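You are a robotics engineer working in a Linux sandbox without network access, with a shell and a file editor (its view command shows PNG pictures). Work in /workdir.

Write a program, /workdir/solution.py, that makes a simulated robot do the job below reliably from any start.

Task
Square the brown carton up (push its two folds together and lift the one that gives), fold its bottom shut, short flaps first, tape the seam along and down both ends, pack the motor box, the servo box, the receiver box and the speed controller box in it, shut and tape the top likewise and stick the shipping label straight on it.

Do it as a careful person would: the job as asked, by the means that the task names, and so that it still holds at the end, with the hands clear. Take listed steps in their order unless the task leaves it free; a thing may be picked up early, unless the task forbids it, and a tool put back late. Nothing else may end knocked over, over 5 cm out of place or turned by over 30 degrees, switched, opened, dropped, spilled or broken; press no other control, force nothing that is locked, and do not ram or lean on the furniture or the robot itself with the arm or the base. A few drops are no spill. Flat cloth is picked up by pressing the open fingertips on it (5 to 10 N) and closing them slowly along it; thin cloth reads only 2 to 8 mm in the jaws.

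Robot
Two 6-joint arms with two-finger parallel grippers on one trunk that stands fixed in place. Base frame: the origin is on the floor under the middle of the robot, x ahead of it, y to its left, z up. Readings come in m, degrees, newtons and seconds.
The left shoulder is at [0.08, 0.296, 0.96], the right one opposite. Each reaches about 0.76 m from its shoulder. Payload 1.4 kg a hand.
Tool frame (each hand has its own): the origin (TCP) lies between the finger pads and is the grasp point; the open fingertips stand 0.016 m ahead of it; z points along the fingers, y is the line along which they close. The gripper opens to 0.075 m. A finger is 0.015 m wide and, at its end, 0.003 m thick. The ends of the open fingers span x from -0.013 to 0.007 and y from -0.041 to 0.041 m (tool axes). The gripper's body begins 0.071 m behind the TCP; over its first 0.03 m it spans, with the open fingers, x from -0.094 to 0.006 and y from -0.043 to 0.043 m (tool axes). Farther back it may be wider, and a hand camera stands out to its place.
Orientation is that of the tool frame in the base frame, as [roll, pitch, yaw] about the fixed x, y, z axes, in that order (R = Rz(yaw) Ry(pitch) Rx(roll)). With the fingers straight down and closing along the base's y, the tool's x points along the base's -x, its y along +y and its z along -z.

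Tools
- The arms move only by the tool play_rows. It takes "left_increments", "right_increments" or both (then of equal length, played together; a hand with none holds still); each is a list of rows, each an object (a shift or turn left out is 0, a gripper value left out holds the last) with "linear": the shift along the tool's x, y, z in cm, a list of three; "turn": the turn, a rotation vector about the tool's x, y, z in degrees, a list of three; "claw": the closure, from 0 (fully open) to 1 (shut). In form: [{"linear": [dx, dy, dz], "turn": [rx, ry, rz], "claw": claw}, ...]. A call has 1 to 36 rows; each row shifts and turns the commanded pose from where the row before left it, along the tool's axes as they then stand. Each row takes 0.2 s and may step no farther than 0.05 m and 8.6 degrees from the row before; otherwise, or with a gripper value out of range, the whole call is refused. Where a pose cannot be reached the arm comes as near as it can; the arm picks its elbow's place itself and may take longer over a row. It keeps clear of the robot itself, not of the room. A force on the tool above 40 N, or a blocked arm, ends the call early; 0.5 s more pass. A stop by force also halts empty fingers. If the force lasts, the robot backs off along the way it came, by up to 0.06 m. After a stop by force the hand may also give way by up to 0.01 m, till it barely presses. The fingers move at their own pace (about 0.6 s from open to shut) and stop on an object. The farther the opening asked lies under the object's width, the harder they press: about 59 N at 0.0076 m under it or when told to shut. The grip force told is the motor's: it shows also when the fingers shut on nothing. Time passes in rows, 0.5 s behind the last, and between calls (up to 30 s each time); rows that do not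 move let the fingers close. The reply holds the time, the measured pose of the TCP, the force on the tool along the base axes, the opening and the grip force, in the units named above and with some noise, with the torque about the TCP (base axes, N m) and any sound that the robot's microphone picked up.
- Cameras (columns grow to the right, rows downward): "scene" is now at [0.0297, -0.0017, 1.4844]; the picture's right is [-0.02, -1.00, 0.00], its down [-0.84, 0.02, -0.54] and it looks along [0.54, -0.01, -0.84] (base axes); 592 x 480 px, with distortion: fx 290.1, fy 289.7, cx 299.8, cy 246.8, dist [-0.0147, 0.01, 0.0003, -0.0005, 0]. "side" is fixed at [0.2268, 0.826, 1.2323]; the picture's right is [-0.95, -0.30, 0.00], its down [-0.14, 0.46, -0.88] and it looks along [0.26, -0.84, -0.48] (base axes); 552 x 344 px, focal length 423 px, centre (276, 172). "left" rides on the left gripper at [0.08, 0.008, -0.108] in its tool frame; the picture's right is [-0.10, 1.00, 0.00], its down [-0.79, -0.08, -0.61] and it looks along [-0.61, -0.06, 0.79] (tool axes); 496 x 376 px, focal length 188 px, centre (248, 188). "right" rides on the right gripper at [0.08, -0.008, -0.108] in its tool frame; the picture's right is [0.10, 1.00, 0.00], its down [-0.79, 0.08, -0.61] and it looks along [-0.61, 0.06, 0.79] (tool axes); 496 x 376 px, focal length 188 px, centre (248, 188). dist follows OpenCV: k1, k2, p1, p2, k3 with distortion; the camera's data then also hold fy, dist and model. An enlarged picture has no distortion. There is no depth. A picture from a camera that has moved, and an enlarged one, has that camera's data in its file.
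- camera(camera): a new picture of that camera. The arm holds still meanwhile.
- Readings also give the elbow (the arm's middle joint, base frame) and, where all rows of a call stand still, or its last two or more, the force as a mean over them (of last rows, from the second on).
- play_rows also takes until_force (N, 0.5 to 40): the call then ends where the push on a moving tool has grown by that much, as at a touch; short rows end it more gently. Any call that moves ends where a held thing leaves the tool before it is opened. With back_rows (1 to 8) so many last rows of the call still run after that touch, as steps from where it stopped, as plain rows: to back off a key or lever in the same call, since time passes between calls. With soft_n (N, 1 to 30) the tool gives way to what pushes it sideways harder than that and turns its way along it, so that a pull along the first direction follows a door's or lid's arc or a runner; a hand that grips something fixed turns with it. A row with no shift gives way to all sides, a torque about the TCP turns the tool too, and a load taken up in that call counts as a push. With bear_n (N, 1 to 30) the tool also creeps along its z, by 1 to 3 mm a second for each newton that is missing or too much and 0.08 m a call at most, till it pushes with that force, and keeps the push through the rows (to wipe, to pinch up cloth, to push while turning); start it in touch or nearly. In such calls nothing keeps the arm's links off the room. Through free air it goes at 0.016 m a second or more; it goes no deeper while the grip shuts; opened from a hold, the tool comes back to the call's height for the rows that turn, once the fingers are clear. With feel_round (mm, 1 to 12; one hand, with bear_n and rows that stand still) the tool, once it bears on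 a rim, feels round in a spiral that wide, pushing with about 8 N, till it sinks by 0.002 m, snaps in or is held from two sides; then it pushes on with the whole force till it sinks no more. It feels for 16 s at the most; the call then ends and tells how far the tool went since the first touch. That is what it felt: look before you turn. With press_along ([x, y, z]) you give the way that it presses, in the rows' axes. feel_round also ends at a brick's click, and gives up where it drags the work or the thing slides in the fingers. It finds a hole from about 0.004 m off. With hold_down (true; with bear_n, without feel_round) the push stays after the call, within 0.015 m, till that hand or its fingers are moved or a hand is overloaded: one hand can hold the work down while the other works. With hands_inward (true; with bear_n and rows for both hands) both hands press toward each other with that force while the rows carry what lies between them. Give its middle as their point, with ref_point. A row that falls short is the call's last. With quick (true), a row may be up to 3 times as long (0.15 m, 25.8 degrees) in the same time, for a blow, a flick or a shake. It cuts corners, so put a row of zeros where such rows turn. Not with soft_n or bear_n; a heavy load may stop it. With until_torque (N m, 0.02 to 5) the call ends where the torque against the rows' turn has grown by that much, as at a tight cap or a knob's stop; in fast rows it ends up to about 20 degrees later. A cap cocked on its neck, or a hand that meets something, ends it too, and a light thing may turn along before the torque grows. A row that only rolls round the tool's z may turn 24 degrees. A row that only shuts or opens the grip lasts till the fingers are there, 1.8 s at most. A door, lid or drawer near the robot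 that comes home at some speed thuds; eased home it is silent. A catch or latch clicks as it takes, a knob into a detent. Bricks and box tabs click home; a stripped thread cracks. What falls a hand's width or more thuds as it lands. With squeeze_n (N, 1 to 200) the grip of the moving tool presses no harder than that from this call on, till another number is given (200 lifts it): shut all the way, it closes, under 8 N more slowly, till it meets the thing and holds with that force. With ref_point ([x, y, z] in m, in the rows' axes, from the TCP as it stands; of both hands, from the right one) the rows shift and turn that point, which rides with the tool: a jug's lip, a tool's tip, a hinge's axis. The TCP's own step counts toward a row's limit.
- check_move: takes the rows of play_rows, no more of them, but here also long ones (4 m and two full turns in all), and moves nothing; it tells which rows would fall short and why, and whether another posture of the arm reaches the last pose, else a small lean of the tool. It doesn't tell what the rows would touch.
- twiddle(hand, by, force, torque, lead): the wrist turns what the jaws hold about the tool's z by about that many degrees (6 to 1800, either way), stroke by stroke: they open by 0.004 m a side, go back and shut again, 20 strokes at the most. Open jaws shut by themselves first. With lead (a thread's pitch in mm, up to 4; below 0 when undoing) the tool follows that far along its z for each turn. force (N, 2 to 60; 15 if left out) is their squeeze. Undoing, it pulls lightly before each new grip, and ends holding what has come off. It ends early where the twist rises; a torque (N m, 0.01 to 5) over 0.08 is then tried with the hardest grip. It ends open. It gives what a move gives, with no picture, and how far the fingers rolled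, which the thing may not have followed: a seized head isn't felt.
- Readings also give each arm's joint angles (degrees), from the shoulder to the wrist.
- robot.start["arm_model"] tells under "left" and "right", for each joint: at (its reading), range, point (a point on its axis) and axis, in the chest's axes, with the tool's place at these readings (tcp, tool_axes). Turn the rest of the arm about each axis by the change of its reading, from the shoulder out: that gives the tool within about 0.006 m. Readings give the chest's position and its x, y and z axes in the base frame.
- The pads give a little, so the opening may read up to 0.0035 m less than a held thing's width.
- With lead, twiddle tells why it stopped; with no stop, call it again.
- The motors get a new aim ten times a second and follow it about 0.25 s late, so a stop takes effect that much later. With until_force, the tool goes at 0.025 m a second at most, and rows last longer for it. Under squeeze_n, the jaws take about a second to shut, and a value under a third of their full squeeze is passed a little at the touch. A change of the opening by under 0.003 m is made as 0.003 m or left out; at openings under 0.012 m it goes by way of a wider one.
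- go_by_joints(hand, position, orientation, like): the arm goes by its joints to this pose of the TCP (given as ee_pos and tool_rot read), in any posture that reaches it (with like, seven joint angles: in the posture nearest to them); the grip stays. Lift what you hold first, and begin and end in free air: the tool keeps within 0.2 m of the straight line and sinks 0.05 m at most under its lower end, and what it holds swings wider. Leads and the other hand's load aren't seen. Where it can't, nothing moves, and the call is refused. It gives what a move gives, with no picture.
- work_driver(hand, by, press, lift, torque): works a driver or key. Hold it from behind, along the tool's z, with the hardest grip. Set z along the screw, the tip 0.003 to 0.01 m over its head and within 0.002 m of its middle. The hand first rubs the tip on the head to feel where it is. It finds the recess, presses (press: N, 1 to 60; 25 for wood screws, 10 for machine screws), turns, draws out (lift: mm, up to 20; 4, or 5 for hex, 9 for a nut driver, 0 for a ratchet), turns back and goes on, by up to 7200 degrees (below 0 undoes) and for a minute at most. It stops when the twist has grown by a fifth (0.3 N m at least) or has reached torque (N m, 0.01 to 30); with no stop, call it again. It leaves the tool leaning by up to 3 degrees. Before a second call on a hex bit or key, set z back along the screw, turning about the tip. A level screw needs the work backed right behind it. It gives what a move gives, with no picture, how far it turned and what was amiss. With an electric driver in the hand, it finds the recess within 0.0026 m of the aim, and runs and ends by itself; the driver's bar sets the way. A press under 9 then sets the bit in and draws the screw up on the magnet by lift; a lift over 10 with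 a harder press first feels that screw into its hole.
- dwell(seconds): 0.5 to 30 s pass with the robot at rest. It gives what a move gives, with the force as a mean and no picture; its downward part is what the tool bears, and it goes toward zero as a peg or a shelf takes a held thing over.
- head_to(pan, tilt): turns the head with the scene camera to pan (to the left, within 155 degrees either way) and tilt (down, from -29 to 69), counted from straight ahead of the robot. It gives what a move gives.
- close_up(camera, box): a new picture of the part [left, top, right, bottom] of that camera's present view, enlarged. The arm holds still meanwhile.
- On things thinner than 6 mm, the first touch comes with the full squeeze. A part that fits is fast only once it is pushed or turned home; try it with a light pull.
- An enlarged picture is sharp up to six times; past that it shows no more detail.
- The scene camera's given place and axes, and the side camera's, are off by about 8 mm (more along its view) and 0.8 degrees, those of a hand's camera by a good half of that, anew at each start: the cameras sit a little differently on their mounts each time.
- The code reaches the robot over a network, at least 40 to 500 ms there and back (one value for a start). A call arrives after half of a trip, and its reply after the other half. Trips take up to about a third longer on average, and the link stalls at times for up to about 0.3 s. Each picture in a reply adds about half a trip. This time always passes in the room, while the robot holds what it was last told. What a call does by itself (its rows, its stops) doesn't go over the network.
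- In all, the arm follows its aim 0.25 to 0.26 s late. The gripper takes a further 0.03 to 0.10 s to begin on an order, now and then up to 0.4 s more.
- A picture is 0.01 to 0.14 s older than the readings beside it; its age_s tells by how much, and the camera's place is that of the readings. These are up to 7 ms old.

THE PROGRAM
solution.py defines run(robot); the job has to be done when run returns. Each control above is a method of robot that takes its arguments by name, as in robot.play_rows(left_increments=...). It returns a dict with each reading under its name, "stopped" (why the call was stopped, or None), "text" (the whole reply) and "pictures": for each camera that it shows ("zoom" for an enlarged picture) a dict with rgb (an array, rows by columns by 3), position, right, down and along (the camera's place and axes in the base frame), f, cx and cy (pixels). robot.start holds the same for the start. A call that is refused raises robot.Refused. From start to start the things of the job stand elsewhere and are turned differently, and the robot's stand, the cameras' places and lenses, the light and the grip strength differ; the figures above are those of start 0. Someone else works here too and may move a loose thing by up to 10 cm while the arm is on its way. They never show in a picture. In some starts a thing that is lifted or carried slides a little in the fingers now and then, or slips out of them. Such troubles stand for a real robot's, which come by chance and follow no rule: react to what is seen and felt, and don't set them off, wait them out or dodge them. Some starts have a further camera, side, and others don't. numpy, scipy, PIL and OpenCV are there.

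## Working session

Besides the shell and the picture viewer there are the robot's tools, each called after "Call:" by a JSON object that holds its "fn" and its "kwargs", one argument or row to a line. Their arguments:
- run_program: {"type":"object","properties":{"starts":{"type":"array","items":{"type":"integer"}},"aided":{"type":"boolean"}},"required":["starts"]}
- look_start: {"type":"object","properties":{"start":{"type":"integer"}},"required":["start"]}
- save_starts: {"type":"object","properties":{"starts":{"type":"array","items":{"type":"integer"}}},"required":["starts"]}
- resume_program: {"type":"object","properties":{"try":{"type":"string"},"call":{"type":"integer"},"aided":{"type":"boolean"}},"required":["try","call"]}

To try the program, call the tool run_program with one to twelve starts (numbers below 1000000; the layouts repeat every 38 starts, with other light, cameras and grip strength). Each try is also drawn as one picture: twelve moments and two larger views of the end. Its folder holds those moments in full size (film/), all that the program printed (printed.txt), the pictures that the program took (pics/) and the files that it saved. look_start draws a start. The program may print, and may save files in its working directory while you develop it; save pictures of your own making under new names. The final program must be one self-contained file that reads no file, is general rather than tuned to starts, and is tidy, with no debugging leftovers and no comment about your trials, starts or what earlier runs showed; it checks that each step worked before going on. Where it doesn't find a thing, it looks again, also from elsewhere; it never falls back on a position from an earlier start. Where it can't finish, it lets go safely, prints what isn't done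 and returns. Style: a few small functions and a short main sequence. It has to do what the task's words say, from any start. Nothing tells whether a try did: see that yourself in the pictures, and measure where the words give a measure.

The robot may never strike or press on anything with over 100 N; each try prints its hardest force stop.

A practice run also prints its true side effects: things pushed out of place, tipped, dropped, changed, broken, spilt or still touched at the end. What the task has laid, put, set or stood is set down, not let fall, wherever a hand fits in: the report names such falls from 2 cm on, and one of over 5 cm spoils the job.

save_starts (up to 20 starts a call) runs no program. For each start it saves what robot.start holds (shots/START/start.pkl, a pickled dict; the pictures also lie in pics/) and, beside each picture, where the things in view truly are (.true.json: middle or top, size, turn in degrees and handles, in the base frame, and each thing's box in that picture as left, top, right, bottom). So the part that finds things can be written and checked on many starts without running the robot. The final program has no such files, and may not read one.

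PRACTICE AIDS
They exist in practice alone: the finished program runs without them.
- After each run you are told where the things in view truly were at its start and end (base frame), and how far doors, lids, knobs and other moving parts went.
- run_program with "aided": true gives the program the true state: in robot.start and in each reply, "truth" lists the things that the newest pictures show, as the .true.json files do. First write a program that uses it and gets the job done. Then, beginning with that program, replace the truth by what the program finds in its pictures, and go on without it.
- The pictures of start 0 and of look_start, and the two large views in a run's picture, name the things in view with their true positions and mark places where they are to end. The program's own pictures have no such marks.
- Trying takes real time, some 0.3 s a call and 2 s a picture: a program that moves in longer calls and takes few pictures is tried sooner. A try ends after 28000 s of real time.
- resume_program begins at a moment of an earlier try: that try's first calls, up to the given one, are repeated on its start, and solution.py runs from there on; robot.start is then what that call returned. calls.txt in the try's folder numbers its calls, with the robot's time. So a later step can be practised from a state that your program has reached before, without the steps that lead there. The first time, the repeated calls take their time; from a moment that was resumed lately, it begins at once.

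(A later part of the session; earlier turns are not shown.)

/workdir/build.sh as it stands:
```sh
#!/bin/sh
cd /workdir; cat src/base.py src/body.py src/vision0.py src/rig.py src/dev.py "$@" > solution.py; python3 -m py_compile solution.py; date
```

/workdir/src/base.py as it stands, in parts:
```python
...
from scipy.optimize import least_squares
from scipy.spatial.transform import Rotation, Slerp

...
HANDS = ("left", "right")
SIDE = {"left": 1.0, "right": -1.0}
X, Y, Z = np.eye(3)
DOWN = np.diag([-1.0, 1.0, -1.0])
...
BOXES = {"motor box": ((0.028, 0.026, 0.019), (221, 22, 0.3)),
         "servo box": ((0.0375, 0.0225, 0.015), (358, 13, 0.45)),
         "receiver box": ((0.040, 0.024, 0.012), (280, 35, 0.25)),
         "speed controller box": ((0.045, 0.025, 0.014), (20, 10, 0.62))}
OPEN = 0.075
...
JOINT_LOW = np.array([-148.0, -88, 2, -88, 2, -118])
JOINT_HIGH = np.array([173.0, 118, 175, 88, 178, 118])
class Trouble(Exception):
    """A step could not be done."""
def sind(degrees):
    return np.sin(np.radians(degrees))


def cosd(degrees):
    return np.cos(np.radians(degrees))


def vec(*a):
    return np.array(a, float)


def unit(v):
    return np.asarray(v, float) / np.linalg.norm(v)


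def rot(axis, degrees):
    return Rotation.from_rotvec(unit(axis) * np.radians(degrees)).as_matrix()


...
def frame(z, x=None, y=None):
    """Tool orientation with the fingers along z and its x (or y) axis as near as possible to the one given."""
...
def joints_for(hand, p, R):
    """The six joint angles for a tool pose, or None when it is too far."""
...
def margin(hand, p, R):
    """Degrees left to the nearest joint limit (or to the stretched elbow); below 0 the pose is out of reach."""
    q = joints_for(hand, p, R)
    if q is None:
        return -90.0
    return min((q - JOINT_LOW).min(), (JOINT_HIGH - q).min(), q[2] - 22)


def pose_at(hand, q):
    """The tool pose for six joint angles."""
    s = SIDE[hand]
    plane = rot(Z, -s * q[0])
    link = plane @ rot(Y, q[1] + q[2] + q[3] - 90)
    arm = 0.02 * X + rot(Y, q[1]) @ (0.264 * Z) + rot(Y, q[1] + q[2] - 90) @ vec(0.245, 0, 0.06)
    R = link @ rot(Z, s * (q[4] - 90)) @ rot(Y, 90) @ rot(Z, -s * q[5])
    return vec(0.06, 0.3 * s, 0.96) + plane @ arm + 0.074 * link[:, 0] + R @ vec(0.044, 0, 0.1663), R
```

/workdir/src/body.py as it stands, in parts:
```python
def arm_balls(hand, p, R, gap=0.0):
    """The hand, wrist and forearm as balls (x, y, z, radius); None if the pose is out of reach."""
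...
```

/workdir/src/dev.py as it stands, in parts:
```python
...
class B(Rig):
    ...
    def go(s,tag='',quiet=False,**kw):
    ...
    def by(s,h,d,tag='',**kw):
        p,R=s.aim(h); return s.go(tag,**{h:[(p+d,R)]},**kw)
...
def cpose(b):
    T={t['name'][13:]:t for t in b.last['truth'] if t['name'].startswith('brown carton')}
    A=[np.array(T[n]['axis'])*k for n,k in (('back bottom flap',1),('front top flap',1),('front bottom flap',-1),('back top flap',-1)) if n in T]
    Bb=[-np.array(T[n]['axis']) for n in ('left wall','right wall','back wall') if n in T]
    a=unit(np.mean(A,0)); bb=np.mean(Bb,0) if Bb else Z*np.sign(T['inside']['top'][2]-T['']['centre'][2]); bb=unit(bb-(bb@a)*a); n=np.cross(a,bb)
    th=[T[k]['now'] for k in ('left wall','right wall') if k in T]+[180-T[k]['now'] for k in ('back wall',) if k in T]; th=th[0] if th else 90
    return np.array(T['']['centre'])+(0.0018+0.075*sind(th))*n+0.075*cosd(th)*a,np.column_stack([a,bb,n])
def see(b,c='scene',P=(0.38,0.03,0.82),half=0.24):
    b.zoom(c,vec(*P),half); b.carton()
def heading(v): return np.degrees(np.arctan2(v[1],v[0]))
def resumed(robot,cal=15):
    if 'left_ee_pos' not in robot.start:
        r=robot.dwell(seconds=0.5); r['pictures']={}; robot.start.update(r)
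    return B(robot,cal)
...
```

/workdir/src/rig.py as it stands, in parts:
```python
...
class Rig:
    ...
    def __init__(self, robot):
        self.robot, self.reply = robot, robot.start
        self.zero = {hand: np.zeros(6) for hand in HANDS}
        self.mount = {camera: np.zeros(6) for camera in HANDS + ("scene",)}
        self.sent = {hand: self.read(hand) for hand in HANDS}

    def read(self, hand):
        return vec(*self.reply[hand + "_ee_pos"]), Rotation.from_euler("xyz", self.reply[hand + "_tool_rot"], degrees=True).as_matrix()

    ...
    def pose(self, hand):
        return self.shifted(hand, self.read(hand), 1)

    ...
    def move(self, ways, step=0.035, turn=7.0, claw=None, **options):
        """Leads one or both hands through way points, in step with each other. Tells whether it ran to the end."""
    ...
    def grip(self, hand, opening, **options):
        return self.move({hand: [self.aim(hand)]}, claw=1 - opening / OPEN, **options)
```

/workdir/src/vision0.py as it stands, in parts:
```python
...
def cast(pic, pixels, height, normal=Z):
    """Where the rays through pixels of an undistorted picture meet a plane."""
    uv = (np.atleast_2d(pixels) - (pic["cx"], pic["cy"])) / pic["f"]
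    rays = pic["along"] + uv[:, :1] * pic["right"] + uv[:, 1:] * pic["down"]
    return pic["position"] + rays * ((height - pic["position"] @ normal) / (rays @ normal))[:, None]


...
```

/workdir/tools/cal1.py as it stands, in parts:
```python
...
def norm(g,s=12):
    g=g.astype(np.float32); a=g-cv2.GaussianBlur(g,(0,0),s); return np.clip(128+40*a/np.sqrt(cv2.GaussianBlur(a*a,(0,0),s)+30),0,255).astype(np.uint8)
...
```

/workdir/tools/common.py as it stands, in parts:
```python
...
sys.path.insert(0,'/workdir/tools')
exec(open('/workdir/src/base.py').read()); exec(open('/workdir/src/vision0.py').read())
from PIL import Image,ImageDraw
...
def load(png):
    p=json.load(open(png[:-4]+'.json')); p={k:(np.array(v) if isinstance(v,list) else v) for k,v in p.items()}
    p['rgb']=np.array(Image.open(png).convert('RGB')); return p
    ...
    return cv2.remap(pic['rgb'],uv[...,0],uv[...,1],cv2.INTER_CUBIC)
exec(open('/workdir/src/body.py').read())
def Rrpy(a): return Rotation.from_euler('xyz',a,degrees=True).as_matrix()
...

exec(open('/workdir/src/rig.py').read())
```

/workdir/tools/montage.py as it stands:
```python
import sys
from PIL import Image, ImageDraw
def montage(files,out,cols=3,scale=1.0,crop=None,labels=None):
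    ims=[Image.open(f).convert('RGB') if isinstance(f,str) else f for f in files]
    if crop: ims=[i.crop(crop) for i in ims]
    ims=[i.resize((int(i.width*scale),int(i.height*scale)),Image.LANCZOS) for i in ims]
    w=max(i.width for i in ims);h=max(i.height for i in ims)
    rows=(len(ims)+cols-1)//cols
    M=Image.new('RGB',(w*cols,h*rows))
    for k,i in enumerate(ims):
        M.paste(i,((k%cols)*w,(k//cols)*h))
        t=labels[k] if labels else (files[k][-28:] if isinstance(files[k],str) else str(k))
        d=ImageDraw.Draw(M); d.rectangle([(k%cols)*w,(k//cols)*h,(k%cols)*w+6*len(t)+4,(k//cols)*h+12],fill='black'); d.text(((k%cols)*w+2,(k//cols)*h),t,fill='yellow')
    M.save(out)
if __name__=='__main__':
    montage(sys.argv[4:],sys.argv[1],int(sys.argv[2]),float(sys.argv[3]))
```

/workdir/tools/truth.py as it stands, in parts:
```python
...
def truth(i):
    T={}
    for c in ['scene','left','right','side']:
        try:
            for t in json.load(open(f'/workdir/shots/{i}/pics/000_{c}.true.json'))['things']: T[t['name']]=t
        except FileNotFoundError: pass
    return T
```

View /workdir/start0/pics/000_scene.png

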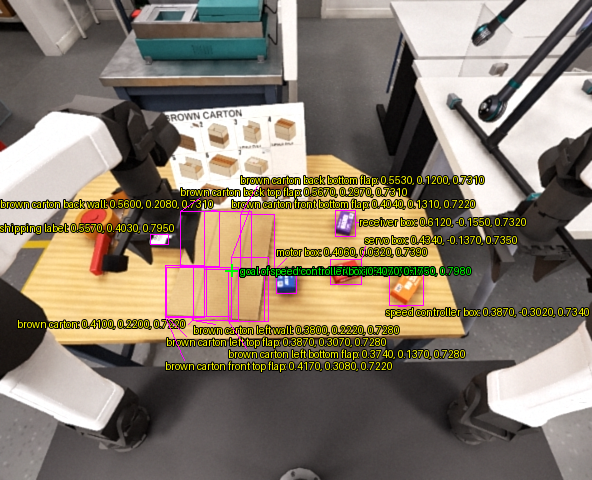

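View /workdir/start0/pics/000_side.png

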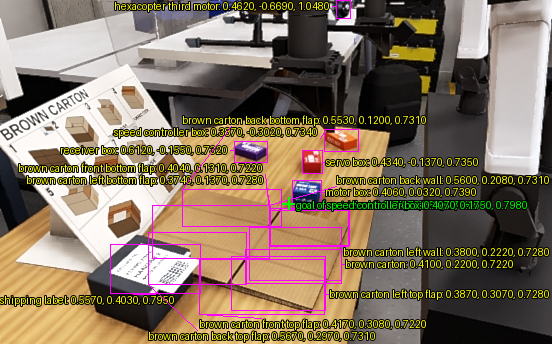

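```bash
cd /workdir && nproc && free -g | head -2 && ls runs/028_start15 runs/028_start15/pics && cat exp/e15.py tools/k4.py tools/k6.py tools/truth.py && python3 -c "
import pickle,collections,re
d=pickle.load(open('runs/028_start15/body.pkl','rb'))
c=collections.Counter(re.sub(r'[-\d.]+','#',t)[:0]+re.sub(r'[-\d.]+','#',re.sub(r'row [\d, ]+\(','(',t))[:200] for _,_,t in d)
for k,v in c.most_common(12): print(v,k)
print(d[0]); print(d[1])"
```

```text
2
               total        used        free      shared  buff/cache   available
Mem:               3           0           3           0           0           3
runs/028_start15:
body.pkl
calls.txt
film
film.png
pics
printed.txt
solution.py

runs/028_start15/pics:
000_left.json
000_left.png
000_right.json
000_right.png
000_scene.json
000_scene.png
000_side.json
000_side.png
183_side.json
183_side.png
186_left.json
186_left.png
188_scene.json
188_scene.png
def run(robot):
    b=B(robot); rng=np.random.default_rng(0); out=[]
    b.go('park',right=[(vec(0.33,-0.3,0.95),DOWN)],left=[(vec(0.25,0.6,0.95),DOWN)],quiet=True,claw=0.5)
    h='right'; q0=joints_for(h,*b.sent[h]); n=0
    while n<170:
        q=rng.uniform(JOINT_LOW+3,JOINT_HIGH-3); q[0]=rng.uniform(-20,100)
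        p,R=pose_at(h,q); q2=joints_for(h,p,R)
        if q2 is None or np.abs(q2-q).max()>1 or q[2]<25: continue
        Bs=arm_balls(h,p,R,0.04)
        if (Bs[:,2]-Bs[:,3]).min()<0.73 or p[0]<0.0 or p[2]>1.25: continue
        if clearance(Bs,[(vec(0,0,0.5),np.eye(3),vec(0.15,0.45,0.35)),(vec(0,0,1),np.eye(3),vec(0.04,0.05,0.6))])>0.01: continue
        way=[pose_at(h,q0+(q-q0)*t) for t in np.linspace(0,1,31)[1:]]; rows=[]; p0,R0=b.sent[h]
        for p,R in way:
            rows.append({"linear":(100*R0.T@(p-p0)).tolist(),"turn":turn_of(R0.T@R).tolist()}); p0,R0=p,R
        try: r=robot.check_move(right_increments=rows)
        except robot.Refused as e: print(e); continue
        n+=1; out.append((q0,q,r['text']))
        if n<4: print(r['text'][:900])
    pickle.dump(out,open('body.pkl','wb'))
    b.pic('side'); b.go('look',left=[(vec(0.35,0.25,1.05),rot(Z,100)@rot(Y,35)@DOWN)]); b.pic('left')
    robot.head_to(pan=0,tilt=69); b.pic('scene')
exec(open('/workdir/tools/common.py').read())
import itertools
def gun_axes(s,al):
    up=np.cos(np.radians(al))*Z+np.sin(np.radians(al))*s
    g1=-up; g3=np.cross(Z,s); return np.column_stack([g1,np.cross(g3,g1),g3])
def tool(roller,G,ga,u=-0.21):
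    return roller+G@vec(u,0.033,-0.004), G@rot(Y,-ga)@rot(Z,180)@DOWN
GUN=np.array([(0,0,w,0.014) for w in (-0.02,0,0.02)]+[(-0.04,0.02,0,0.03)]+[(-0.105+0.03*np.cos(t),0.061+0.03*np.sin(t),0,0.034) for t in np.arange(0,6.2,1.05)]+[(u,0.033,0,0.02) for u in (-0.18,-0.22,-0.25,-0.28)])
def left_balls(c,s,top,prof,ga):
    out=[];m=99
    for d,dz,al in prof:
        G=gun_axes(s,al); r=vec(*c,top+dz)+d*s; pose=tool(r,G,ga); m=min(m,margin('left',*pose))
        if m<0: return m,None
        out+= [arm_balls('left',*pose,0.02),np.column_stack([r+GUN[:,:3]@G.T,GUN[:,3]])]
    return m,np.vstack(out)
def dist(A,B): return (np.linalg.norm(A[:,None,:3]-B[None,:,:3],axis=2)-A[:,None,3]-B[None,:,3]).min()
P1=[(-0.14,-0.045,-8),(-0.12,0.012,-8),(-0.07,0.012,-5),(-0.02,0.012,0)]
P2=[(-0.02,0.012,0),(0.05,0.012,20),(0.117,0.012,45),(0.12,-0.05,55),(0.125,-0.05,20)]
for cx in (0.36,0.46):
  for cy in (-0.1,-0.03,0.04):
    for sa in (30,45,60):
      s=rot(Z,sa)@X; r=np.cross(s,Z); c=(cx,cy); best=None
      for ga in (0,12):
        L={top:(left_balls(c,s,top,P1,ga),left_balls(c,s,top,P2,ga)) for top in (0.828,0.9)}
        ml=min(x[0] for v in L.values() for x in v)
        if ml<5: continue
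        res=[]
        for ph in (0,1):
          bb=(-9,)
          for az,t,flip in itertools.product(range(-150,-29,15),(25,40,55),(0,1)):
            lean=rot(Z,az)@s; z=-np.cos(np.radians(t))*Z-np.sin(np.radians(t))*lean; y=np.cross(Z,lean)*(1-2*flip); R=frame(z,y=y)
            if ph==0 and abs(y@r)<0.45: continue
            sc=9;info=None
            for top in L:
              p=vec(*c,top)+(0.05*s if ph==0 else 0.055*r)-0.016*z
              m=margin('right',p,R)
              if m<5: sc=-9;break
              Bs=arm_balls('right',p,R,0.075 if ph==0 else 0.0)
              k=min(dist(Bs[2:],L[top][ph][1]),clearance(Bs[14:],[(vec(*c,top-0.2),np.column_stack([s,-r,Z]),vec(0.11,0.08,0.2))])+0.01)
              if min(k,m/400)<sc: sc=min(k,m/400); info=(az,t,flip,round(k,3),round(m))
            if sc>bb[0]: bb=(sc,info)
          res.append(bb)
        print(c,sa,ga,'left %.0f'%ml,res[0][1:],res[1][1:])
exec(open('/workdir/tools/common.py').read())
import itertools
def panels(c,A,bend=0):
    """c centre, A=(a,b,n); the held flap (end -b, wall +n) left out"""
    P=[(c+A@vec(s*0.1068,0,0),A,vec(0.002,0.123,0.075)) for s in (-1,1)]
    P+=[(c+A@vec(0,0,-0.0767),A,vec(0.105,0.1265,0.002)),(c+A@vec(0,0.038,0.0767),A,vec(0.105,0.0885,0.002))]
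    return P
def hold(c,A,psi,bend,flip,along=0,r=0.056):
    a,b,n=A.T; out=-b*cosd(bend)+n*sind(bend); nn=n*cosd(bend)+b*sind(bend)
    p=c-0.0505*b+0.0767*n+r*out+along*a
    R=frame(-out*cosd(psi)+a*sind(psi),y=flip*nn)
    return (p,R),(c-0.0505*b+0.0767*n+0.038*out,np.column_stack([a,out,nn]),vec(0.105,0.038,0.002))
def lying(x,y,yaw): return vec(x,y,0.7985),rot(Z,yaw)
def standing(x,y,yaw): return vec(x,y,0.8465),rot(Z,yaw)@rot(X,-90)
def check(h,c,A,psi,bend,flip,gap=0.004):
    P,F=hold(c,A,psi,bend,flip); m=margin(h,*P)
    if m<0: return m,0
    Bs=arm_balls(h,*P,gap); return m,min(clearance(Bs,panels(c,A)),clearance(Bs[14:],[F]))
if __name__=='__main__':
  for x0,y0 in ((0.38,0.05),(0.38,0.12),(0.44,0.05),(0.44,0.12),(0.5,0.05),(0.44,-0.05)):
    best=[]
    for h,psi,bend,flip in itertools.product(HANDS,range(-60,61,10),(0,15,30,45),(1,-1)):
        m0,c0=check(h,*lying(x0,y0,-90),psi,bend,flip,0.03)
        if m0<3 or c0<0.002: continue
        m1={yaw:check(h,*standing(0.41,0,yaw),psi,-10,flip)[0] for yaw in (-90,-120,-150)}
        best.append((bend,h,psi,flip,round(m0),round(c0*1000),{k:round(v) for k,v in m1.items()}))
    print(x0,y0); 
    for t in sorted(best,key=lambda t:(t[0],-t[4]))[:7]: print('   ',t)
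import json
def truth(i):
    T={}
    for c in ['scene','left','right','side']:
        try:
            for t in json.load(open(f'/workdir/shots/{i}/pics/000_{c}.true.json'))['things']: T[t['name']]=t
        except FileNotFoundError: pass
    return T
91 right hand would fall short: (row #: the arm would meet the robot's body; short by # m and # degrees; no clear posture reaches the last pose from here)
48 every row is in reach
23 right hand would fall short: (row #: the arm would meet the robot's body; short by # m and # degrees; no clear posture reaches the last pose from here; it does with the tool turned by [#, #, #] degree
7 right hand would fall short: (row #: the arm would meet the other arm; short by # m and # degrees; no clear posture reaches the last pose from here)
1 right hand would fall short: (row #: the arm would meet the other arm; short by # m and # degrees; no clear posture reaches the last pose from here; it does with the tool turned by [#, #, #] degrees a
(array([ 3.00000000e-02,  1.00072734e+01,  1.00862756e+02,  7.02699703e+01,
        8.99800000e+01, -7.40000000e-01]), array([-15.96973096,  23.72499829, 161.15709477,  53.6951042 ,
         5.46554503,  82.20298362]), "right hand would fall short: row 29, 30 (row 29: the arm would meet the robot's body; short by 0.002 m and 5.0 degrees; no clear posture reaches the last pose from here; it does with the tool turned by [-9.0, 2.0, 12.0] degrees about the base axes)")
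(array([ 3.00000000e-02,  1.00072734e+01,  1.00862756e+02,  7.02699703e+01,
        8.99800000e+01, -7.40000000e-01]), array([ 85.61177456,  17.14130111,  62.49738707,  84.13594919,
        58.71040271, -72.97615285]), 'every row is in reach')
```

```bash
cd /workdir && python3 tools/montage.py v/b.png 3 1 runs/028_start15/pics/183_side.png runs/028_start15/pics/186_left.png runs/028_start15/pics/188_scene.png
cat > tools/bodyfit.py <<'E'
exec(open('/workdir/tools/common.py').read())
import re
d=pickle.load(open('runs/028_start15/body.pkl','rb'))
free=[];hit=[]
for q0,q,t in d:
    ts=np.linspace(0,1,31)[1:]
    if 'other arm' in t: continue
    if 'every row' in t: k=31
    else: k=int(re.search(r'\(row (\d+):',t).group(1))
    for i in range(max(1,k-3),min(k,31)): free.append(arm_balls('right',*pose_at('right',q0+(q-q0)*ts[i-1]),0.038))
    if k<=30: hit.append((arm_balls('right',*pose_at('right',q0+(q-q0)*ts[k-1]),0.038),q0+(q-q0)*ts[k-1]))
free=[f for f in free if f is not None]; hit=[h for h in hit if h[0] is not None]
print(len(free),len(hit))
import matplotlib; matplotlib.use('Agg'); import matplotlib.pyplot as plt
F=np.vstack(free); fig,ax=plt.subplots(2,3,figsize=(18,12)); ax=ax.ravel()
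for a,(z0,z1) in zip(ax,((0.73,0.8),(0.8,0.86),(0.86,0.92),(0.92,1.0),(1.0,1.1),(1.1,1.3))):
    for b in F[(F[:,2]>z0)&(F[:,2]<z1)]:
        r=b[3]; a.add_patch(plt.Circle((b[1],b[0]),r,color='g',alpha=0.2))
    a.set_xlim(0.3,-0.5); a.set_ylim(-0.2,0.4); a.set_title(f'{z0}-{z1}'); a.grid(); a.set_aspect('equal')
plt.tight_layout(); plt.savefig('v/c.png',dpi=60)
E
python3 tools/bodyfit.py
```

```text
486 114Traceback (most recent call last):
  File "/workdir/tools/bodyfit.py", line 14, in <module>
    import matplotlib; matplotlib.use('Agg'); import matplotlib.pyplot as plt
    ^^^^^^^^^^^^^^^^^
ModuleNotFoundError: No module named 'matplotlib'
```

View /workdir/v/b.png

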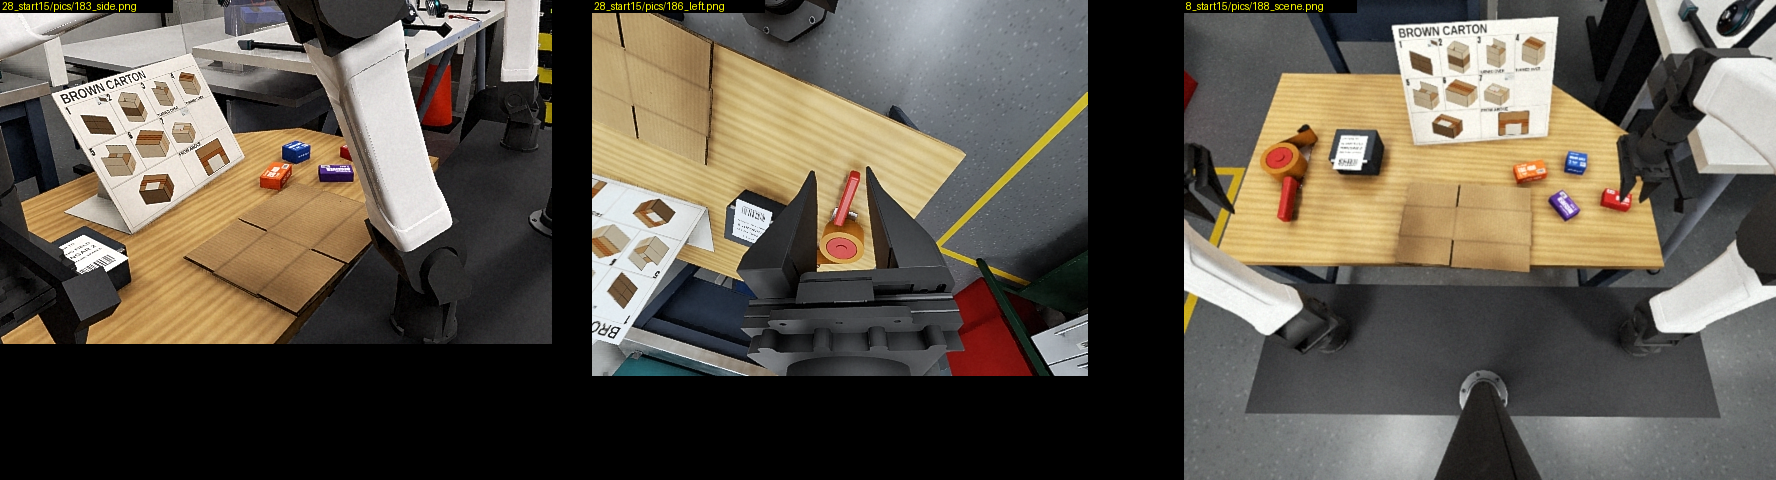

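```bash
cd /workdir && python3 - <<'E'
s=open('tools/bodyfit.py').read()
s=s[:s.index('import matplotlib')]+'''
from scipy.optimize import differential_evolution
F=np.array(free); H=np.array([h[0] for h in hit])
def dist(B,x):
    top,front,px,pr,br,bt,bx=x
    r=B[...,3]
    out=np.maximum(np.abs(B[...,:3]-vec(front-0.3,0,top-0.3))-vec(0.3,0.45,0.3),0); d1=np.linalg.norm(out,axis=-1)-r
    d2=np.hypot(B[...,0]-px,B[...,1])-pr-r
    d3=np.hypot(np.maximum(np.hypot(B[...,0]-bx,np.abs(B[...,1])-0.3)-br,0),np.maximum(B[...,2]-bt,0))-r
    return np.stack([d1.min(-1),d2.min(-1),d3[...,:-1].min(-1)],-1)
def cost(x):
    return np.minimum(np.maximum(-dist(F,x).min(-1),0),0.02).sum()+np.minimum(np.maximum(dist(H,x).min(-1),0),0.02).sum()*2
r=differential_evolution(cost,[(0.8,0.95),(0.1,0.25),(-0.1,0.05),(0.01,0.1),(0.03,0.1),(0.9,1.1),(0.04,0.1)],seed=1,maxiter=60,popsize=10)
print(r.x,r.fun)
a,b=dist(F,r.x),dist(H,r.x)
print(np.sort(a.min(-1))[:20].round(3)); print(np.sort(b.min(-1))[-20:].round(3)); print(np.bincount(b.argmin(-1)))
pic=load('runs/028_start15/pics/188_scene.png')
for z in (0.86,0.88,0.9): print(z,cast(pic,[(100,287),(500,287),(62,413),(536,417),(299,395),(275,395),(324,395)],z).round(3).tolist())
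'''
open('tools/bodyfit.py','w').write(s)
E
python3 tools/bodyfit.py
```

```text
486 114
[ 0.858   0.1633 -0.0688  0.044   0.0734  0.9516  0.042 ] 0.3517633013126387
[-0.018 -0.013 -0.013 -0.011 -0.01  -0.01  -0.008 -0.007 -0.006 -0.006 -0.006 -0.006 -0.006 -0.005 -0.004 -0.004 -0.004 -0.004 -0.004 -0.004]
[-0.     0.     0.     0.     0.001  0.001  0.001  0.001  0.001  0.002  0.002  0.003  0.003  0.004  0.005  0.011  0.011  0.011  0.012  0.015]
[97  6 11]
0.86 [[0.161, 0.42, 0.86], [0.159, -0.422, 0.86], [-0.073, 0.432, 0.86], [-0.081, -0.428, 0.86], [-0.044, 0.001, 0.86], [-0.044, 0.046, 0.86], [-0.044, -0.045, 0.86]]
0.88 [[0.156, 0.406, 0.88], [0.155, -0.408, 0.88], [-0.07, 0.418, 0.88], [-0.077, -0.414, 0.88], [-0.042, 0.001, 0.88], [-0.042, 0.044, 0.88], [-0.042, -0.043, 0.88]]
0.9 [[0.151, 0.393, 0.9], [0.15, -0.394, 0.9], [-0.067, 0.404, 0.9], [-0.074, -0.4, 0.9], [-0.04, 0.001, 0.9], [-0.04, 0.043, 0.9], [-0.04, -0.042, 0.9]]
```

```bash
cd /workdir && python3 - <<'E'
s=open('src/base.py').read()
s=s.replace('''    return Rotation.from_rotvec(unit(axis) * np.radians(degrees)).as_matrix()
''','''    return Rotation.from_rotvec(np.multiply.outer(np.radians(degrees), unit(axis))).as_matrix()
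''')
s=s[:s.index('def pose_at(hand, q):')]+'''def links(hand, q):
    """Origins and axes of the upper arm, the forearm, the wrist link and the tool, for one or many postures."""
    s, q = SIDE[hand], np.transpose(q)
    plane = rot(Z, -s * q[0])
    upper = plane @ rot(Y, q[1])
    fore = upper @ rot(Y, q[2] - 90)
    link = fore @ rot(Y, q[3])
    R = link @ rot(Z, s * (q[4] - 90)) @ rot(Y, 90) @ rot(Z, -s * q[5])
    elbow = vec(0.06, 0.3 * s, 0.96) + plane @ (0.02 * X) + upper @ (0.264 * Z)
    knuckle = elbow + fore @ vec(0.245, 0, 0.06)
    wrist = knuckle + link @ (0.074 * X)
    return (elbow, upper), (knuckle, fore), (wrist, link), (wrist + R @ vec(0.044, 0, 0.1663), R)


def pose_at(hand, q):
    return links(hand, q)[-1]
'''
open('src/base.py','w').write(s)
open('src/body.py','w').write('''

LEVEL = np.eye(3)
TABLE_BLOCK = vec(0.6, 0.1, 0.36), LEVEL, vec(0.5, 0.8, 0.36)
FIXED = [(vec(0.04, 0, 0.5), LEVEL, vec(0.123, 0.44, 0.358)), (vec(-0.06, 0, 1.2), LEVEL, vec(0.04, 0.04, 0.4)),
         (vec(0.045, 0.3, 0.9), LEVEL, vec(0.062, 0.062, 0.052)), (vec(0.045, -0.3, 0.9), LEVEL, vec(0.062, 0.062, 0.052)),
         (vec(0.75, -0.8, 1.0), LEVEL, vec(0.3, 0.24, 0.5)), (vec(1.1, 0, 1.0), LEVEL, vec(0.2, 1.0, 0.5))]


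def arm_balls(hand, q, gap=0.0, load=()):
    """The arm in one or many postures as balls (x, y, z, radius), fingers first, with what it holds last."""
    tool = [(-0.003, y * (gap / 2 + 0.002), 0.010, 0.006) for y in (-1, 1)]
    tool += [(x, y * (gap / 2 + 0.003), z, 0.010) for y in (-1, 1)
             for x, z in ((-0.005, -0.008), (-0.004, -0.03), (-0.024, -0.03), (-0.004, -0.055), (-0.03, -0.055), (-0.052, -0.055))]
    tool += [(x, y, -0.086, 0.017) for x in (-0.011, -0.044, -0.077) for y in (-0.028, 0, 0.028)]
    tool += [(-0.044, 0, z, 0.033) for z in (-0.115, -0.14, -0.166)]
    tool += [(0.02, 0, -0.125, 0.008), (0.05, 0, -0.122, 0.008), (0.088, 0, -0.118, 0.02)]
    wrist = [(0, 0, 0.062, 0.038), (-0.04, 0, 0.045, 0.035), (-0.074, 0, 0, 0.045)]
    fore = [(-t, 0, 0, 0.04) for t in (0.05, 0.1, 0.15, 0.2)]
    upper = [(0, 0, 0, 0.05), (0, 0, -0.08, 0.045)]
    frames = links(hand, np.atleast_2d(q))
    balls = []
    for k, local in ((3, tool), (2, wrist), (1, fore), (0, upper), (3, load)):
        (p, R), local = frames[k], np.reshape(local, (-1, 4))
        middles = p[:, None] + local[:, :3] @ R.transpose(0, 2, 1)
        balls.append(np.concatenate([middles, np.broadcast_to(local[:, 3:], middles.shape[:2] + (1,))], axis=2))
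    return np.concatenate(balls, axis=1)


def clearance(balls, blocks, others=None):
    """For each posture, the least distance from its balls to any block (middle, axes, half sizes) or other ball."""
    least = np.ones(balls.shape[:-1])
    for middle, axes, half in blocks:
        out = np.abs((balls[..., :3] - middle) @ axes) - half
        least = np.minimum(least, np.linalg.norm(np.maximum(out, 0), axis=-1) + np.minimum(out.max(axis=-1), 0))
    if others is not None:
        apart = cdist(balls[..., :3].reshape(-1, 3), others[:, :3]) - others[:, 3]
        least = np.minimum(least, apart.min(axis=1).reshape(least.shape))
    return (least - balls[..., 3]).min(axis=-1)


def stride(a, b, step=2.0):
    return np.linspace(a, b, int(np.abs(b - a).max() / step) + 2)


def find_route(start, goal, room, keep=0.025):
    """Postures from start to goal, joined by straight lines in the joints, along which room(postures) stays clear."""
    ends = np.array([start, goal])
    tight = np.minimum(room(ends) - 0.002, keep)

    def free(a, b):
        way = stride(a, b)
        need = np.min([t + 0.0008 * np.abs(way - end).max(axis=1) for t, end in zip(tight, ends)], axis=0)
        return (room(way) >= np.minimum(need, keep)).all()
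    if free(start, goal):
        return [start, goal]
    dice = np.random.default_rng(0)
    trees = [[start]], [[goal]]
    for turn in range(1500):
        grown, other = trees[turn % 2], trees[1 - turn % 2]
        aim = np.clip(start + (goal - start) * dice.uniform() + dice.normal(0, 15 + turn / 25, 6), JOINT_LOW + 8, JOINT_HIGH - 8)
        aim[2] = max(aim[2], 28)
        way = min(grown, key=lambda w: np.linalg.norm(w[-1] - aim))
        aim = way[-1] + (aim - way[-1]) * min(1, 30 / np.linalg.norm(aim - way[-1]))
        if not free(way[-1], aim):
            continue
        grown.append(way + [aim])
        back = min(other, key=lambda w: np.linalg.norm(w[-1] - aim))
        if free(aim, back[-1]):
            way = (way + [aim] + back[::-1])[::1 - 2 * (turn % 2)]
            short, k = [start], 0
            while k < len(way) - 1:
                k = next(j for j in range(len(way) - 1, k, -1) if j == k + 1 or free(way[k], way[j]))
                short.append(way[k])
            return short
    raise Trouble("no free way for the arm")
''')
s=open('src/base.py').read()
s=s.replace('from scipy.spatial.transform','from scipy.spatial.distance import cdist\nfrom scipy.spatial.transform')
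open('src/base.py','w').write(s)
s=open('src/rig.py').read()
s=s.replace('''        self.sent = {hand: self.read(hand) for hand in HANDS}

''','''        self.sent = {hand: self.read(hand) for hand in HANDS}
        self.things, self.load = {}, {hand: () for hand in HANDS}

''',1)
s+='''

    def room(self, hand, gap=None, but=()):
        """A function that tells how much room the arm has in given postures, with all else as it stands now."""
        other = OTHER[hand]
        balls = arm_balls(other, joints_for(other, *self.pose(other)), self.gap(other), self.load[other])[0]
        blocks = FIXED + [TABLE_BLOCK] + [block for name, parts in self.things.items() if name not in but for block in parts]
        gap = self.gap(hand) if gap is None else gap
        return lambda q: clearance(arm_balls(hand, q, gap, self.load[hand]), blocks, balls)

    def route(self, hand, goal, gap=None):
        end = joints_for(hand, *goal)
        if end is None or margin(hand, *goal) < -3:
            raise Trouble("the %s hand cannot reach" % hand)
        way = find_route(joints_for(hand, *self.aim(hand)), end, self.room(hand, max(self.gap(hand), gap or 0)))
        return [pose_at(hand, q) for a, b in zip(way, way[1:]) for q in stride(a, b, 6.0)[1:]]

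    def travel(self, hand, goal, then=(), opening=None):
        """Takes a hand through free air to a pose, and straight on through further ones."""
        claw = None if opening is None else 1 - opening / OPEN
        if not self.move({hand: self.route(hand, goal, opening) + list(then)}, step=0.045, turn=8.0, claw=claw):
            raise Trouble("the %s arm was stopped on its way" % hand)
'''
open('src/rig.py','w').write(s)
s=open('src/base.py').read()
s=s.replace('SIDE = {','OTHER = {"left": "right", "right": "left"}\nSIDE = {')
open('src/base.py','w').write(s)
E
cat > tools/lay.py <<'E'
exec(open('/workdir/tools/common.py').read())
T=truth(15)
for n,t in T.items():
    if not n.startswith('hexa'): print(n,{k:v for k,v in t.items() if k not in('name','box')})
E
python3 tools/lay.py | cut -c1-330
```

```text
brown carton {'centre': [0.373, 0.127, 0.722], 'size': [0.21, 0.101, 0.004], 'yaw': -94.0, 'tilt': 0, 'foot_top_z': [0.72, 0.723]}
motor box {'centre': [0.569, -0.27, 0.739], 'size': [0.056, 0.052, 0.038], 'yaw': -101.0, 'tilt': 0, 'foot_top_z': [0.72, 0.758]}
brown carton inside {'top': [0.328, 0.13, 0.798], 'size': [0.198, 0.138], 'yaw': -94.0}
servo box {'centre': [0.447, -0.374, 0.735], 'size': [0.075, 0.045, 0.03], 'yaw': 75.0, 'tilt': 0, 'foot_top_z': [0.72, 0.75]}
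receiver box {'centre': [0.429, -0.224, 0.732], 'size': [0.08, 0.048, 0.024], 'yaw': 34.0, 'tilt': 0, 'foot_top_z': [0.72, 0.744]}
speed controller box {'centre': [0.54, -0.132, 0.734], 'size': [0.09, 0.05, 0.028], 'yaw': -75.0, 'tilt': 0, 'foot_top_z': [0.72, 0.748]}
shipping label {'centre': [0.555, 0.377, 0.795], 'size': [0.076, 0.114, 0.0], 'yaw': -91.0, 'tilt': 0, 'foot_top_z': [0.794, 0.796]}
brown carton left wall {'centre': [0.375, 0.157, 0.728], 'moves': 'turns', 'axis': [-1.0, 0.06, 0.0], 'pivot': [0.37, 0.082, 0.729], 'now': 2.0, 'shut_open': [90.0, 0.0]}
brown carton left bottom flap {'centre': [0.29, 0.162, 0.728], 'handles': [[0.259, 0.14, 0.729]], 'moves': 'turns', 'axis': [-0.06, -1.0, 0.03], 'pivot': [0.328, 0.16, 0.728], 'now': 0.0, 'shut_open': [90.0, 0.0]}
brown carton front bottom flap {'centre': [0.284, 0.133, 0.722], 'handles': [[0.257, 0.168, 0.722]], 'moves': 'turns', 'axis': [0.06, 1.0, 0.0], 'pivot': [0.322, 0.13, 0.722], 'now': 0.0, 'shut_open': [90.0, 0.0]}
brown carton left top flap {'centre': [0.46, 0.152, 0.728], 'handles': [[0.489, 0.15, 0.728]], 'moves': 'turns', 'axis': [0.06, 1.0, -0.03], 'pivot': [0.421, 0.154, 0.728], 'now': 0.0, 'shut_open': [90.0, 0.0]}
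brown carton front top flap {'centre': [0.462, 0.122, 0.722], 'handles': [[0.491, 0.12, 0.722]], 'moves': 'turns', 'axis': [-0.06, -1.0, 0.0], 'pivot': [0.423, 0.124, 0.722], 'now': 0.0, 'shut_open': [90.0, 0.0]}
brown carton back wall {'centre': [0.364, -0.022, 0.731], 'moves': 'turns', 'axis': [-1.0, 0.06, 0.0], 'pivot': [0.357, -0.127, 0.729], 'now': 178.0, 'shut_open': [90.0, 0.0]}
brown carton back bottom flap {'centre': [0.275, -0.017, 0.731], 'handles': [[0.243, -0.049, 0.731]], 'moves': 'turns', 'axis': [-0.06, -1.0, 0.0], 'pivot': [0.313, -0.019, 0.731], 'now': 0.0, 'shut_open': [90.0, 0.0]}
brown carton back top flap {'centre': [0.452, -0.028, 0.731], 'handles': [[0.482, -0.03, 0.731]], 'moves': 'turns', 'axis': [0.06, 1.0, 0.0], 'pivot': [0.414, -0.026, 0.731], 'now': 0.0, 'shut_open': [90.0, 0.0]}
brown carton right wall {'centre': [0.362, -0.053, 0.724], 'moves': 'turns', 'axis': [-1.0, 0.06, 0.0], 'pivot': [0.366, 0.022, 0.723], 'now': 2.0, 'shut_open': [90.0, 0.0]}
```

```bash
cd /workdir && cat > tools/k6.py <<'E'
exec(open('/workdir/tools/common.py').read())
import itertools
def panels(c,A,bend=0):
    P=[(c+A@vec(s*0.1068,0,0),A,vec(0.002,0.123,0.075)) for s in (-1,1)]
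    P+=[(c+A@vec(0,0,-0.0767),A,vec(0.105,0.1265,0.002)),(c+A@vec(0,0.038,0.0767),A,vec(0.105,0.0885,0.002))]
    return P
def hold(c,A,psi,bend,flip,along=0,r=0.056):
    a,b,n=A.T; out=-b*cosd(bend)+n*sind(bend); nn=n*cosd(bend)+b*sind(bend)
    p=c-0.0505*b+0.0767*n+r*out+along*a
    R=frame(-out*cosd(psi)+a*sind(psi),y=flip*nn)
    return (p,R),(c-0.0505*b+0.0767*n+0.038*out,np.column_stack([a,out,nn]),vec(0.105,0.038,0.002))
def lying(x,y,yaw): return vec(x,y,0.7985),rot(Z,yaw)
def standing(x,y,yaw): return vec(x,y,0.8465),rot(Z,yaw)@rot(X,-90)
def check(h,c,A,psi,bend,flip,gap=0.004,back=0):
    P,F=hold(c,A,psi,bend,flip); P=(P[0]-back*P[1][:,2],P[1]); m=margin(h,*P)
    if m<0: return m,0
    Bs=arm_balls(h,joints_for(h,*P),gap); return m,min(clearance(Bs,panels(c,A)+FIXED+[TABLE_BLOCK])[0],clearance(Bs[:,14:],[F])[0])
if __name__=='__main__':
  for (x0,y0),yaw in itertools.product(((0.38,0.1),(0.42,0.1),(0.46,0.1),(0.42,0.0)),(-60,-75,-90,-105,-120)):
    best=[]
    for h,psi,bend,flip in itertools.product(HANDS,range(-60,61,10),(0,10,20,30),(1,-1)):
        m0,c0=min(check(h,*lying(x0,y0,yaw),psi,bend,flip,0.03,k) for k in (0,0.045))
        c0=min(check(h,*lying(x0,y0,yaw),psi,bend,flip,0.03,k)[1] for k in (0,0.045))
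        if m0<5 or c0<0.012: continue
        m1={y:check(h,*standing(0.41,0,y),psi,-10,flip)[0] for y in (-90,-120,-150)}
        best.append((bend,h[0],psi,flip,round(m0),round(c0*1000),[round(v) for k,v in m1.items()]))
    print(x0,y0,yaw,sorted(best,key=lambda t:(t[0],-min(t[4],t[6][2])))[:3])
E
python3 tools/k6.py
```

```text
0.38 0.1 -60 [(20, 'r', -20, -1, 14, 31, [22, 29, 29]), (20, 'r', -60, -1, 13, 16, [39, 59, 50]), (20, 'r', -50, -1, 10, 21, [49, 70, 61])]
0.38 0.1 -75 [(20, 'r', -20, -1, 29, 29, [22, 29, 29]), (20, 'r', -30, -1, 21, 29, [34, 46, 46]), (20, 'r', -40, -1, 15, 21, [45, 62, 63])]
0.38 0.1 -90 [(20, 'r', -30, -1, 37, 28, [34, 46, 46]), (20, 'r', -40, -1, 30, 21, [45, 62, 63]), (20, 'r', -20, -1, 28, 28, [22, 29, 29])]
0.38 0.1 -105 [(20, 'r', -50, -1, 33, 21, [49, 70, 61]), (20, 'r', -40, -1, 31, 21, [45, 62, 63]), (20, 'r', -30, -1, 23, 29, [34, 46, 46])]
0.38 0.1 -120 [(20, 'r', -60, -1, 34, 16, [39, 59, 50]), (20, 'r', -50, -1, 26, 21, [49, 70, 61]), (20, 'r', -40, -1, 19, 21, [45, 62, 63])]
0.42 0.1 -60 [(10, 'r', 10, 1, 7, 28, [-10, -39, -54]), (10, 'l', 20, 1, 8, 25, [22, 1, -90]), (10, 'l', 30, 1, 13, 21, [34, 7, -90])]
0.42 0.1 -75 [(10, 'r', 0, 1, 11, 19, [-5, -36, -55]), (10, 'r', -10, 1, 6, 25, [-2, -33, -57]), (10, 'l', 10, 1, 9, 15, [-90, -90, -90])]
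0.42 0.1 -90 [(10, 'l', -10, 1, 8, 13, [-90, -90, 13]), (10, 'r', -20, 1, 11, 17, [0, -30, -59]), (20, 'r', -30, -1, 40, 29, [34, 46, 46])]
0.42 0.1 -105 [(10, 'l', -20, 1, 10, 13, [-90, -90, 19]), (20, 'r', -40, -1, 37, 21, [45, 62, 63]), (20, 'r', -50, -1, 31, 21, [49, 70, 61])]
0.42 0.1 -120 [(10, 'r', -40, -1, 17, 16, [45, 62, 63]), (20, 'r', -60, -1, 32, 16, [39, 59, 50]), (20, 'r', -50, -1, 31, 21, [49, 70, 61])]
0.46 0.1 -60 [(10, 'r', -60, -1, 6, 16, [39, 59, 50]), (10, 'r', 10, 1, 7, 32, [-10, -39, -54]), (10, 'l', 10, 1, 8, 36, [-90, -90, -90])]
0.46 0.1 -75 [(10, 'r', -20, -1, 11, 26, [22, 29, 29]), (10, 'r', -10, -1, 21, 28, [-90, 8, 9]), (10, 'l', -10, 1, 8, 16, [-90, -90, 13])]
0.46 0.1 -90 [(10, 'r', -20, -1, 30, 27, [22, 29, 29]), (10, 'r', -30, -1, 18, 25, [34, 46, 46]), (10, 'l', -10, 1, 11, 27, [-90, -90, 13])]
0.46 0.1 -105 [(10, 'r', -30, -1, 26, 26, [34, 46, 46]), (10, 'r', -40, -1, 24, 21, [45, 62, 63]), (10, 'r', -20, -1, 17, 27, [22, 29, 29])]
0.46 0.1 -120 [(10, 'r', -50, -1, 30, 20, [49, 70, 61]), (10, 'r', -40, -1, 21, 21, [45, 62, 63]), (10, 'r', -60, -1, 18, 14, [39, 59, 50])]
0.42 0.0 -60 [(10, 'l', 20, 1, 7, 19, [22, 1, -90]), (10, 'l', 30, 1, 10, 21, [34, 7, -90]), (10, 'l', 40, 1, 19, 16, [45, 8, -90])]
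0.42 0.0 -75 [(10, 'l', 10, 1, 8, 15, [-90, -90, -90]), (10, 'l', 20, 1, 14, 12, [22, 1, -90]), (10, 'r', 20, -1, 8, 13, [-90, -90, -90])]
0.42 0.0 -90 [(10, 'l', -10, 1, 8, 13, [-90, -90, 13]), (10, 'r', -10, 1, 6, 13, [-2, -33, -57]), (10, 'l', 10, -1, 6, 13, [-2, 6, -90])]
0.42 0.0 -105 [(10, 'r', -20, -1, 14, 12, [22, 29, 29]), (10, 'l', -20, 1, 8, 13, [-90, -90, 19]), (10, 'r', -10, -1, 8, 15, [-90, 8, 9])]
0.42 0.0 -120 [(10, 'r', -40, -1, 19, 16, [45, 62, 63]), (10, 'r', -30, -1, 10, 21, [34, 46, 46]), (10, 'r', -20, -1, 7, 19, [22, 29, 29])]
```

```bash
cd /workdir && python3 - <<'E'
exec(open('/workdir/tools/common.py').read())
pic=load('runs/028_start15/pics/188_scene.png')
print(cast(pic,[(228,143),(361,138),(55,267),(478,266),(100,73),(100,195)],0.72))
print(cast(pic,[(208,25),(373,17)],0.92))
E
cat >> src/dev.py <<'E'
def world(b,carton=True):
    T=b.T
    for n in BOXES:
        if n in T: b.things[n]=[(vec(*T[n]['centre']),rot(Z,T[n]['yaw']),vec(*BOXES[n][0]))]
    b.things['card']=[(vec(0.70,0.02,0.83),rot(Z,-3),vec(0.09,0.19,0.12))]
    b.things['feeder']=[(vec(0.575,0.377,0.757),LEVEL,vec(0.07,0.065,0.04))]
    b.things['gun']=[(vec(0.52,0.56,0.75),LEVEL,vec(0.155,0.065,0.03))]
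    if carton:
        c,A=cpose(b); b.things['carton']=[(c,A,vec(0.109,0.1265,0.0785))]
E
cat > exp/e16.py <<'E'
def run(robot):
    b=resumed(robot)
    see(b); world(b); c,A=cpose(b); yaw=heading(A[:,0]); print(c,yaw)
    psi,bend=-30,20
    p,R=hold(c,A,psi,bend); p0=hold(c,A,psi,3)[0]+0.005*A[:,0]; pre=(p0-0.06*R[:,2],R)
    b.travel('left',(vec(0.30,0.45,0.95),DOWN))
    b.travel('right',pre,opening=0.06)
    b.go('in',right=[(p0,R)])
    see(b); b.grip('right',0); see(b); print(b.gap('right'))
    def P(t,lift=0.012):
        u=t/90; y=yaw+(-150-yaw)*u**2; Ak=rot(Z,y)@rot(X,-t)
        ck=c+(vec(0.41,0,0)-c)*u; ck[2]=0.72+0.0785*cosd(t)+0.1265*sind(t)+lift
        return hold(ck,Ak,psi,bend-30*u)
    for seg in ((0,15),(30,45),(60,75),(90,)):
        b.go('turn',right=[P(t) for t in seg],step=0.02,turn=5); see(b)
    b.go('down',right=[P(90,0)],step=0.01); see(b)
    b.go('up',right=[hold(vec(0.41,0,0.8465),rot(Z,-150)@rot(X,-90),psi,0)],step=0.01); see(b)
    b.grip('right',0.04); b.by('right',-0.05*b.aim('right')[1][:,2]); see(b)
E
./build.sh exp/lib1.py exp/e16.py
```

```text
[[ 0.6564  0.2253  0.72  ]
 [ 0.6755 -0.1956  0.72  ]
 [ 0.2485  0.6489  0.72  ]
 [ 0.2496 -0.4738  0.72  ]
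 [ 0.9639  0.7034  0.72  ]
 [ 0.4683  0.583   0.72  ]]
[[ 0.8983  0.2573  0.92  ]
 [ 0.9323 -0.2109  0.92  ]]
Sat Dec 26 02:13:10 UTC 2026
```

Call:
{"fn": "resume_program", "kwargs": {
  "try": "runs/015_start15",
  "call": 15,
  "aided": true
}}

```text
start 15: the program crashed; ended at 44 s after 4 calls; force stops 0; side effects: none; picture: runs/029_start15/film.png
truly, at the start (base frame, m): brown carton middle [0.373, 0.127, 0.722], turned -94.0 degrees; motor box middle [0.569, -0.27, 0.739], turned -101.0 degrees; brown carton inside top [0.328, 0.13, 0.798], turned -94.0 degrees; servo box middle [0.447, -0.374, 0.735], turned 75.0 degrees; receiver box middle [0.429, -0.224, 0.732], turned 34.0 degrees; speed controller box middle [0.54, -0.132, 0.734], turned -75.0 degrees; shipping label middle [0.555, 0.377, 0.795], turned -91.0 degrees; brown carton left wall middle [0.375, 0.157, 0.728], turned to 2.0 degrees (shut 90.0, open 0.0); brown carton left bottom flap middle [0.29, 0.162, 0.728], turned to 0.0 degrees (shut 90.0, open 0.0); brown carton front bottom flap middle [0.284, 0.133, 0.722], turned to 0.0 degrees (shut 90.0, open 0.0); brown carton left top flap middle [0.46, 0.152, 0.728], turned to 0.0 degrees (shut 90.0, open 0.0); brown carton front top flap middle [0.462, 0.122, 0.722], turned to 0.0 degrees (shut 90.0, open 0.0); brown carton back wall middle [0.364, -0.022, 0.731], turned to 178.0 degrees (shut 90.0, open 0.0); brown carton back bottom flap middle [0.275, -0.017, 0.731], turned to 0.0 degrees (shut 90.0, open 0.0); brown carton back top flap middle [0.452, -0.028, 0.731], turned to 0.0 degrees (shut 90.0, open 0.0); brown carton right wall middle [0.362, -0.053, 0.724], turned to 2.0 degrees (shut 90.0, open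 0.0)
truly, at the end (base frame, m): brown carton middle [0.368, 0.11, 0.722], turned -95.0 degrees; motor box middle [0.569, -0.27, 0.739], turned -101.0 degrees; brown carton inside top [0.324, 0.114, 0.798], turned -95.0 degrees; servo box middle [0.447, -0.374, 0.735], turned 75.0 degrees; receiver box middle [0.429, -0.224, 0.732], turned 34.0 degrees; speed controller box middle [0.54, -0.132, 0.734], turned -75.0 degrees; shipping label middle [0.555, 0.377, 0.795], turned -91.0 degrees; brown carton back bottom flap middle [0.279, 0.109, 0.875], turned to 0.0 degrees (shut 90.0, open 0.0); brown carton right bottom flap middle [0.274, 0.006, 0.798], turned to -0.0 degrees (shut 90.0, open 0.0); brown carton back wall middle [0.367, 0.101, 0.875], turned to 93.6 degrees (shut 90.0, open 0.0); brown carton left bottom flap middle [0.293, 0.219, 0.799], turned to -0.0 degrees (shut 90.0, open 0.0); brown carton front bottom flap middle [0.28, 0.118, 0.722], turned to 0.4 degrees (shut 90.0, open 0.0); brown carton right wall middle [0.358, -0.001, 0.798], turned to 86.4 degrees (shut 90.0, open 0.0); brown carton left wall middle [0.377, 0.212, 0.799], turned to 86.4 degrees (shut 90.0, open 0.0); brown carton back top flap middle [0.456, 0.093, 0.875], turned to 0.0 degrees (shut 90.0, open 0.0); brown carton right top flap middle [0.443, -0.009, 0.798], turned to -0.0 degrees (shut 90.0, open 0.0)
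truly, parts that move: brown carton left wall turns from 90 (shut) to 0 (open) degrees: 2 at the start, 2 to 86.4 on the way, 86.4 at the end; brown carton left bottom flap turns from 90 (shut) to 0 (open) degrees: 0 at the start, 0 to 0 on the way, -0 at the end; brown carton front bottom flap turns from 90 (shut) to 0 (open) degrees: 0 at the start, 0 to 0.4 on the way, 0.4 at the end; brown carton left top flap turns from 90 (shut) to 0 (open) degrees: 0 at the start, 0 to 1.2 on the way, 1.2 at the end; brown carton front top flap turns from 90 (shut) to 0 (open) degrees: 0 at the start, 0 to 0.1 on the way, 0.1 at the end; brown carton back wall turns from 90 (shut) to 0 (open) degrees: 178 at the start, 93.6 to 178 on the way, 93.6 at the end; brown carton back bottom flap turns from 90 (shut) to 0 (open) degrees: 0 at the start, 0 to 0 on the way, 0 at the end; brown carton back top flap turns from 90 (shut) to 0 (open) degrees: 0 at the start, 0 to 0 on the way, 0 at the end
   carton ([0.368, 0.11, 0.722], -95.0, 0) {'left wall': 86.4, 'right wall': 86.4}
[0.3676 0.1053 0.7987] -95.14276455788425
Traceback (most recent call last):
  File "solution.py", line 457, in run
    b.travel('right',pre,opening=0.06)
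    ~~~~~~~~^^^^^^^^^^^^^^^^^^^^^^^^^^
  File "solution.py", line 363, in travel
    raise Trouble("the %s arm was stopped on its way" % hand)
<run_path>.Trouble: the right arm was stopped on its way
```

```bash
cd /workdir && tail -5 runs/029_start15/calls.txt | cut -c1-600
```

```text
15 34.4 s close_up
16 34.9 s camera
17 35.3 s close_up
18 37.2 s play_rows
19 43.8 s play_rows
```

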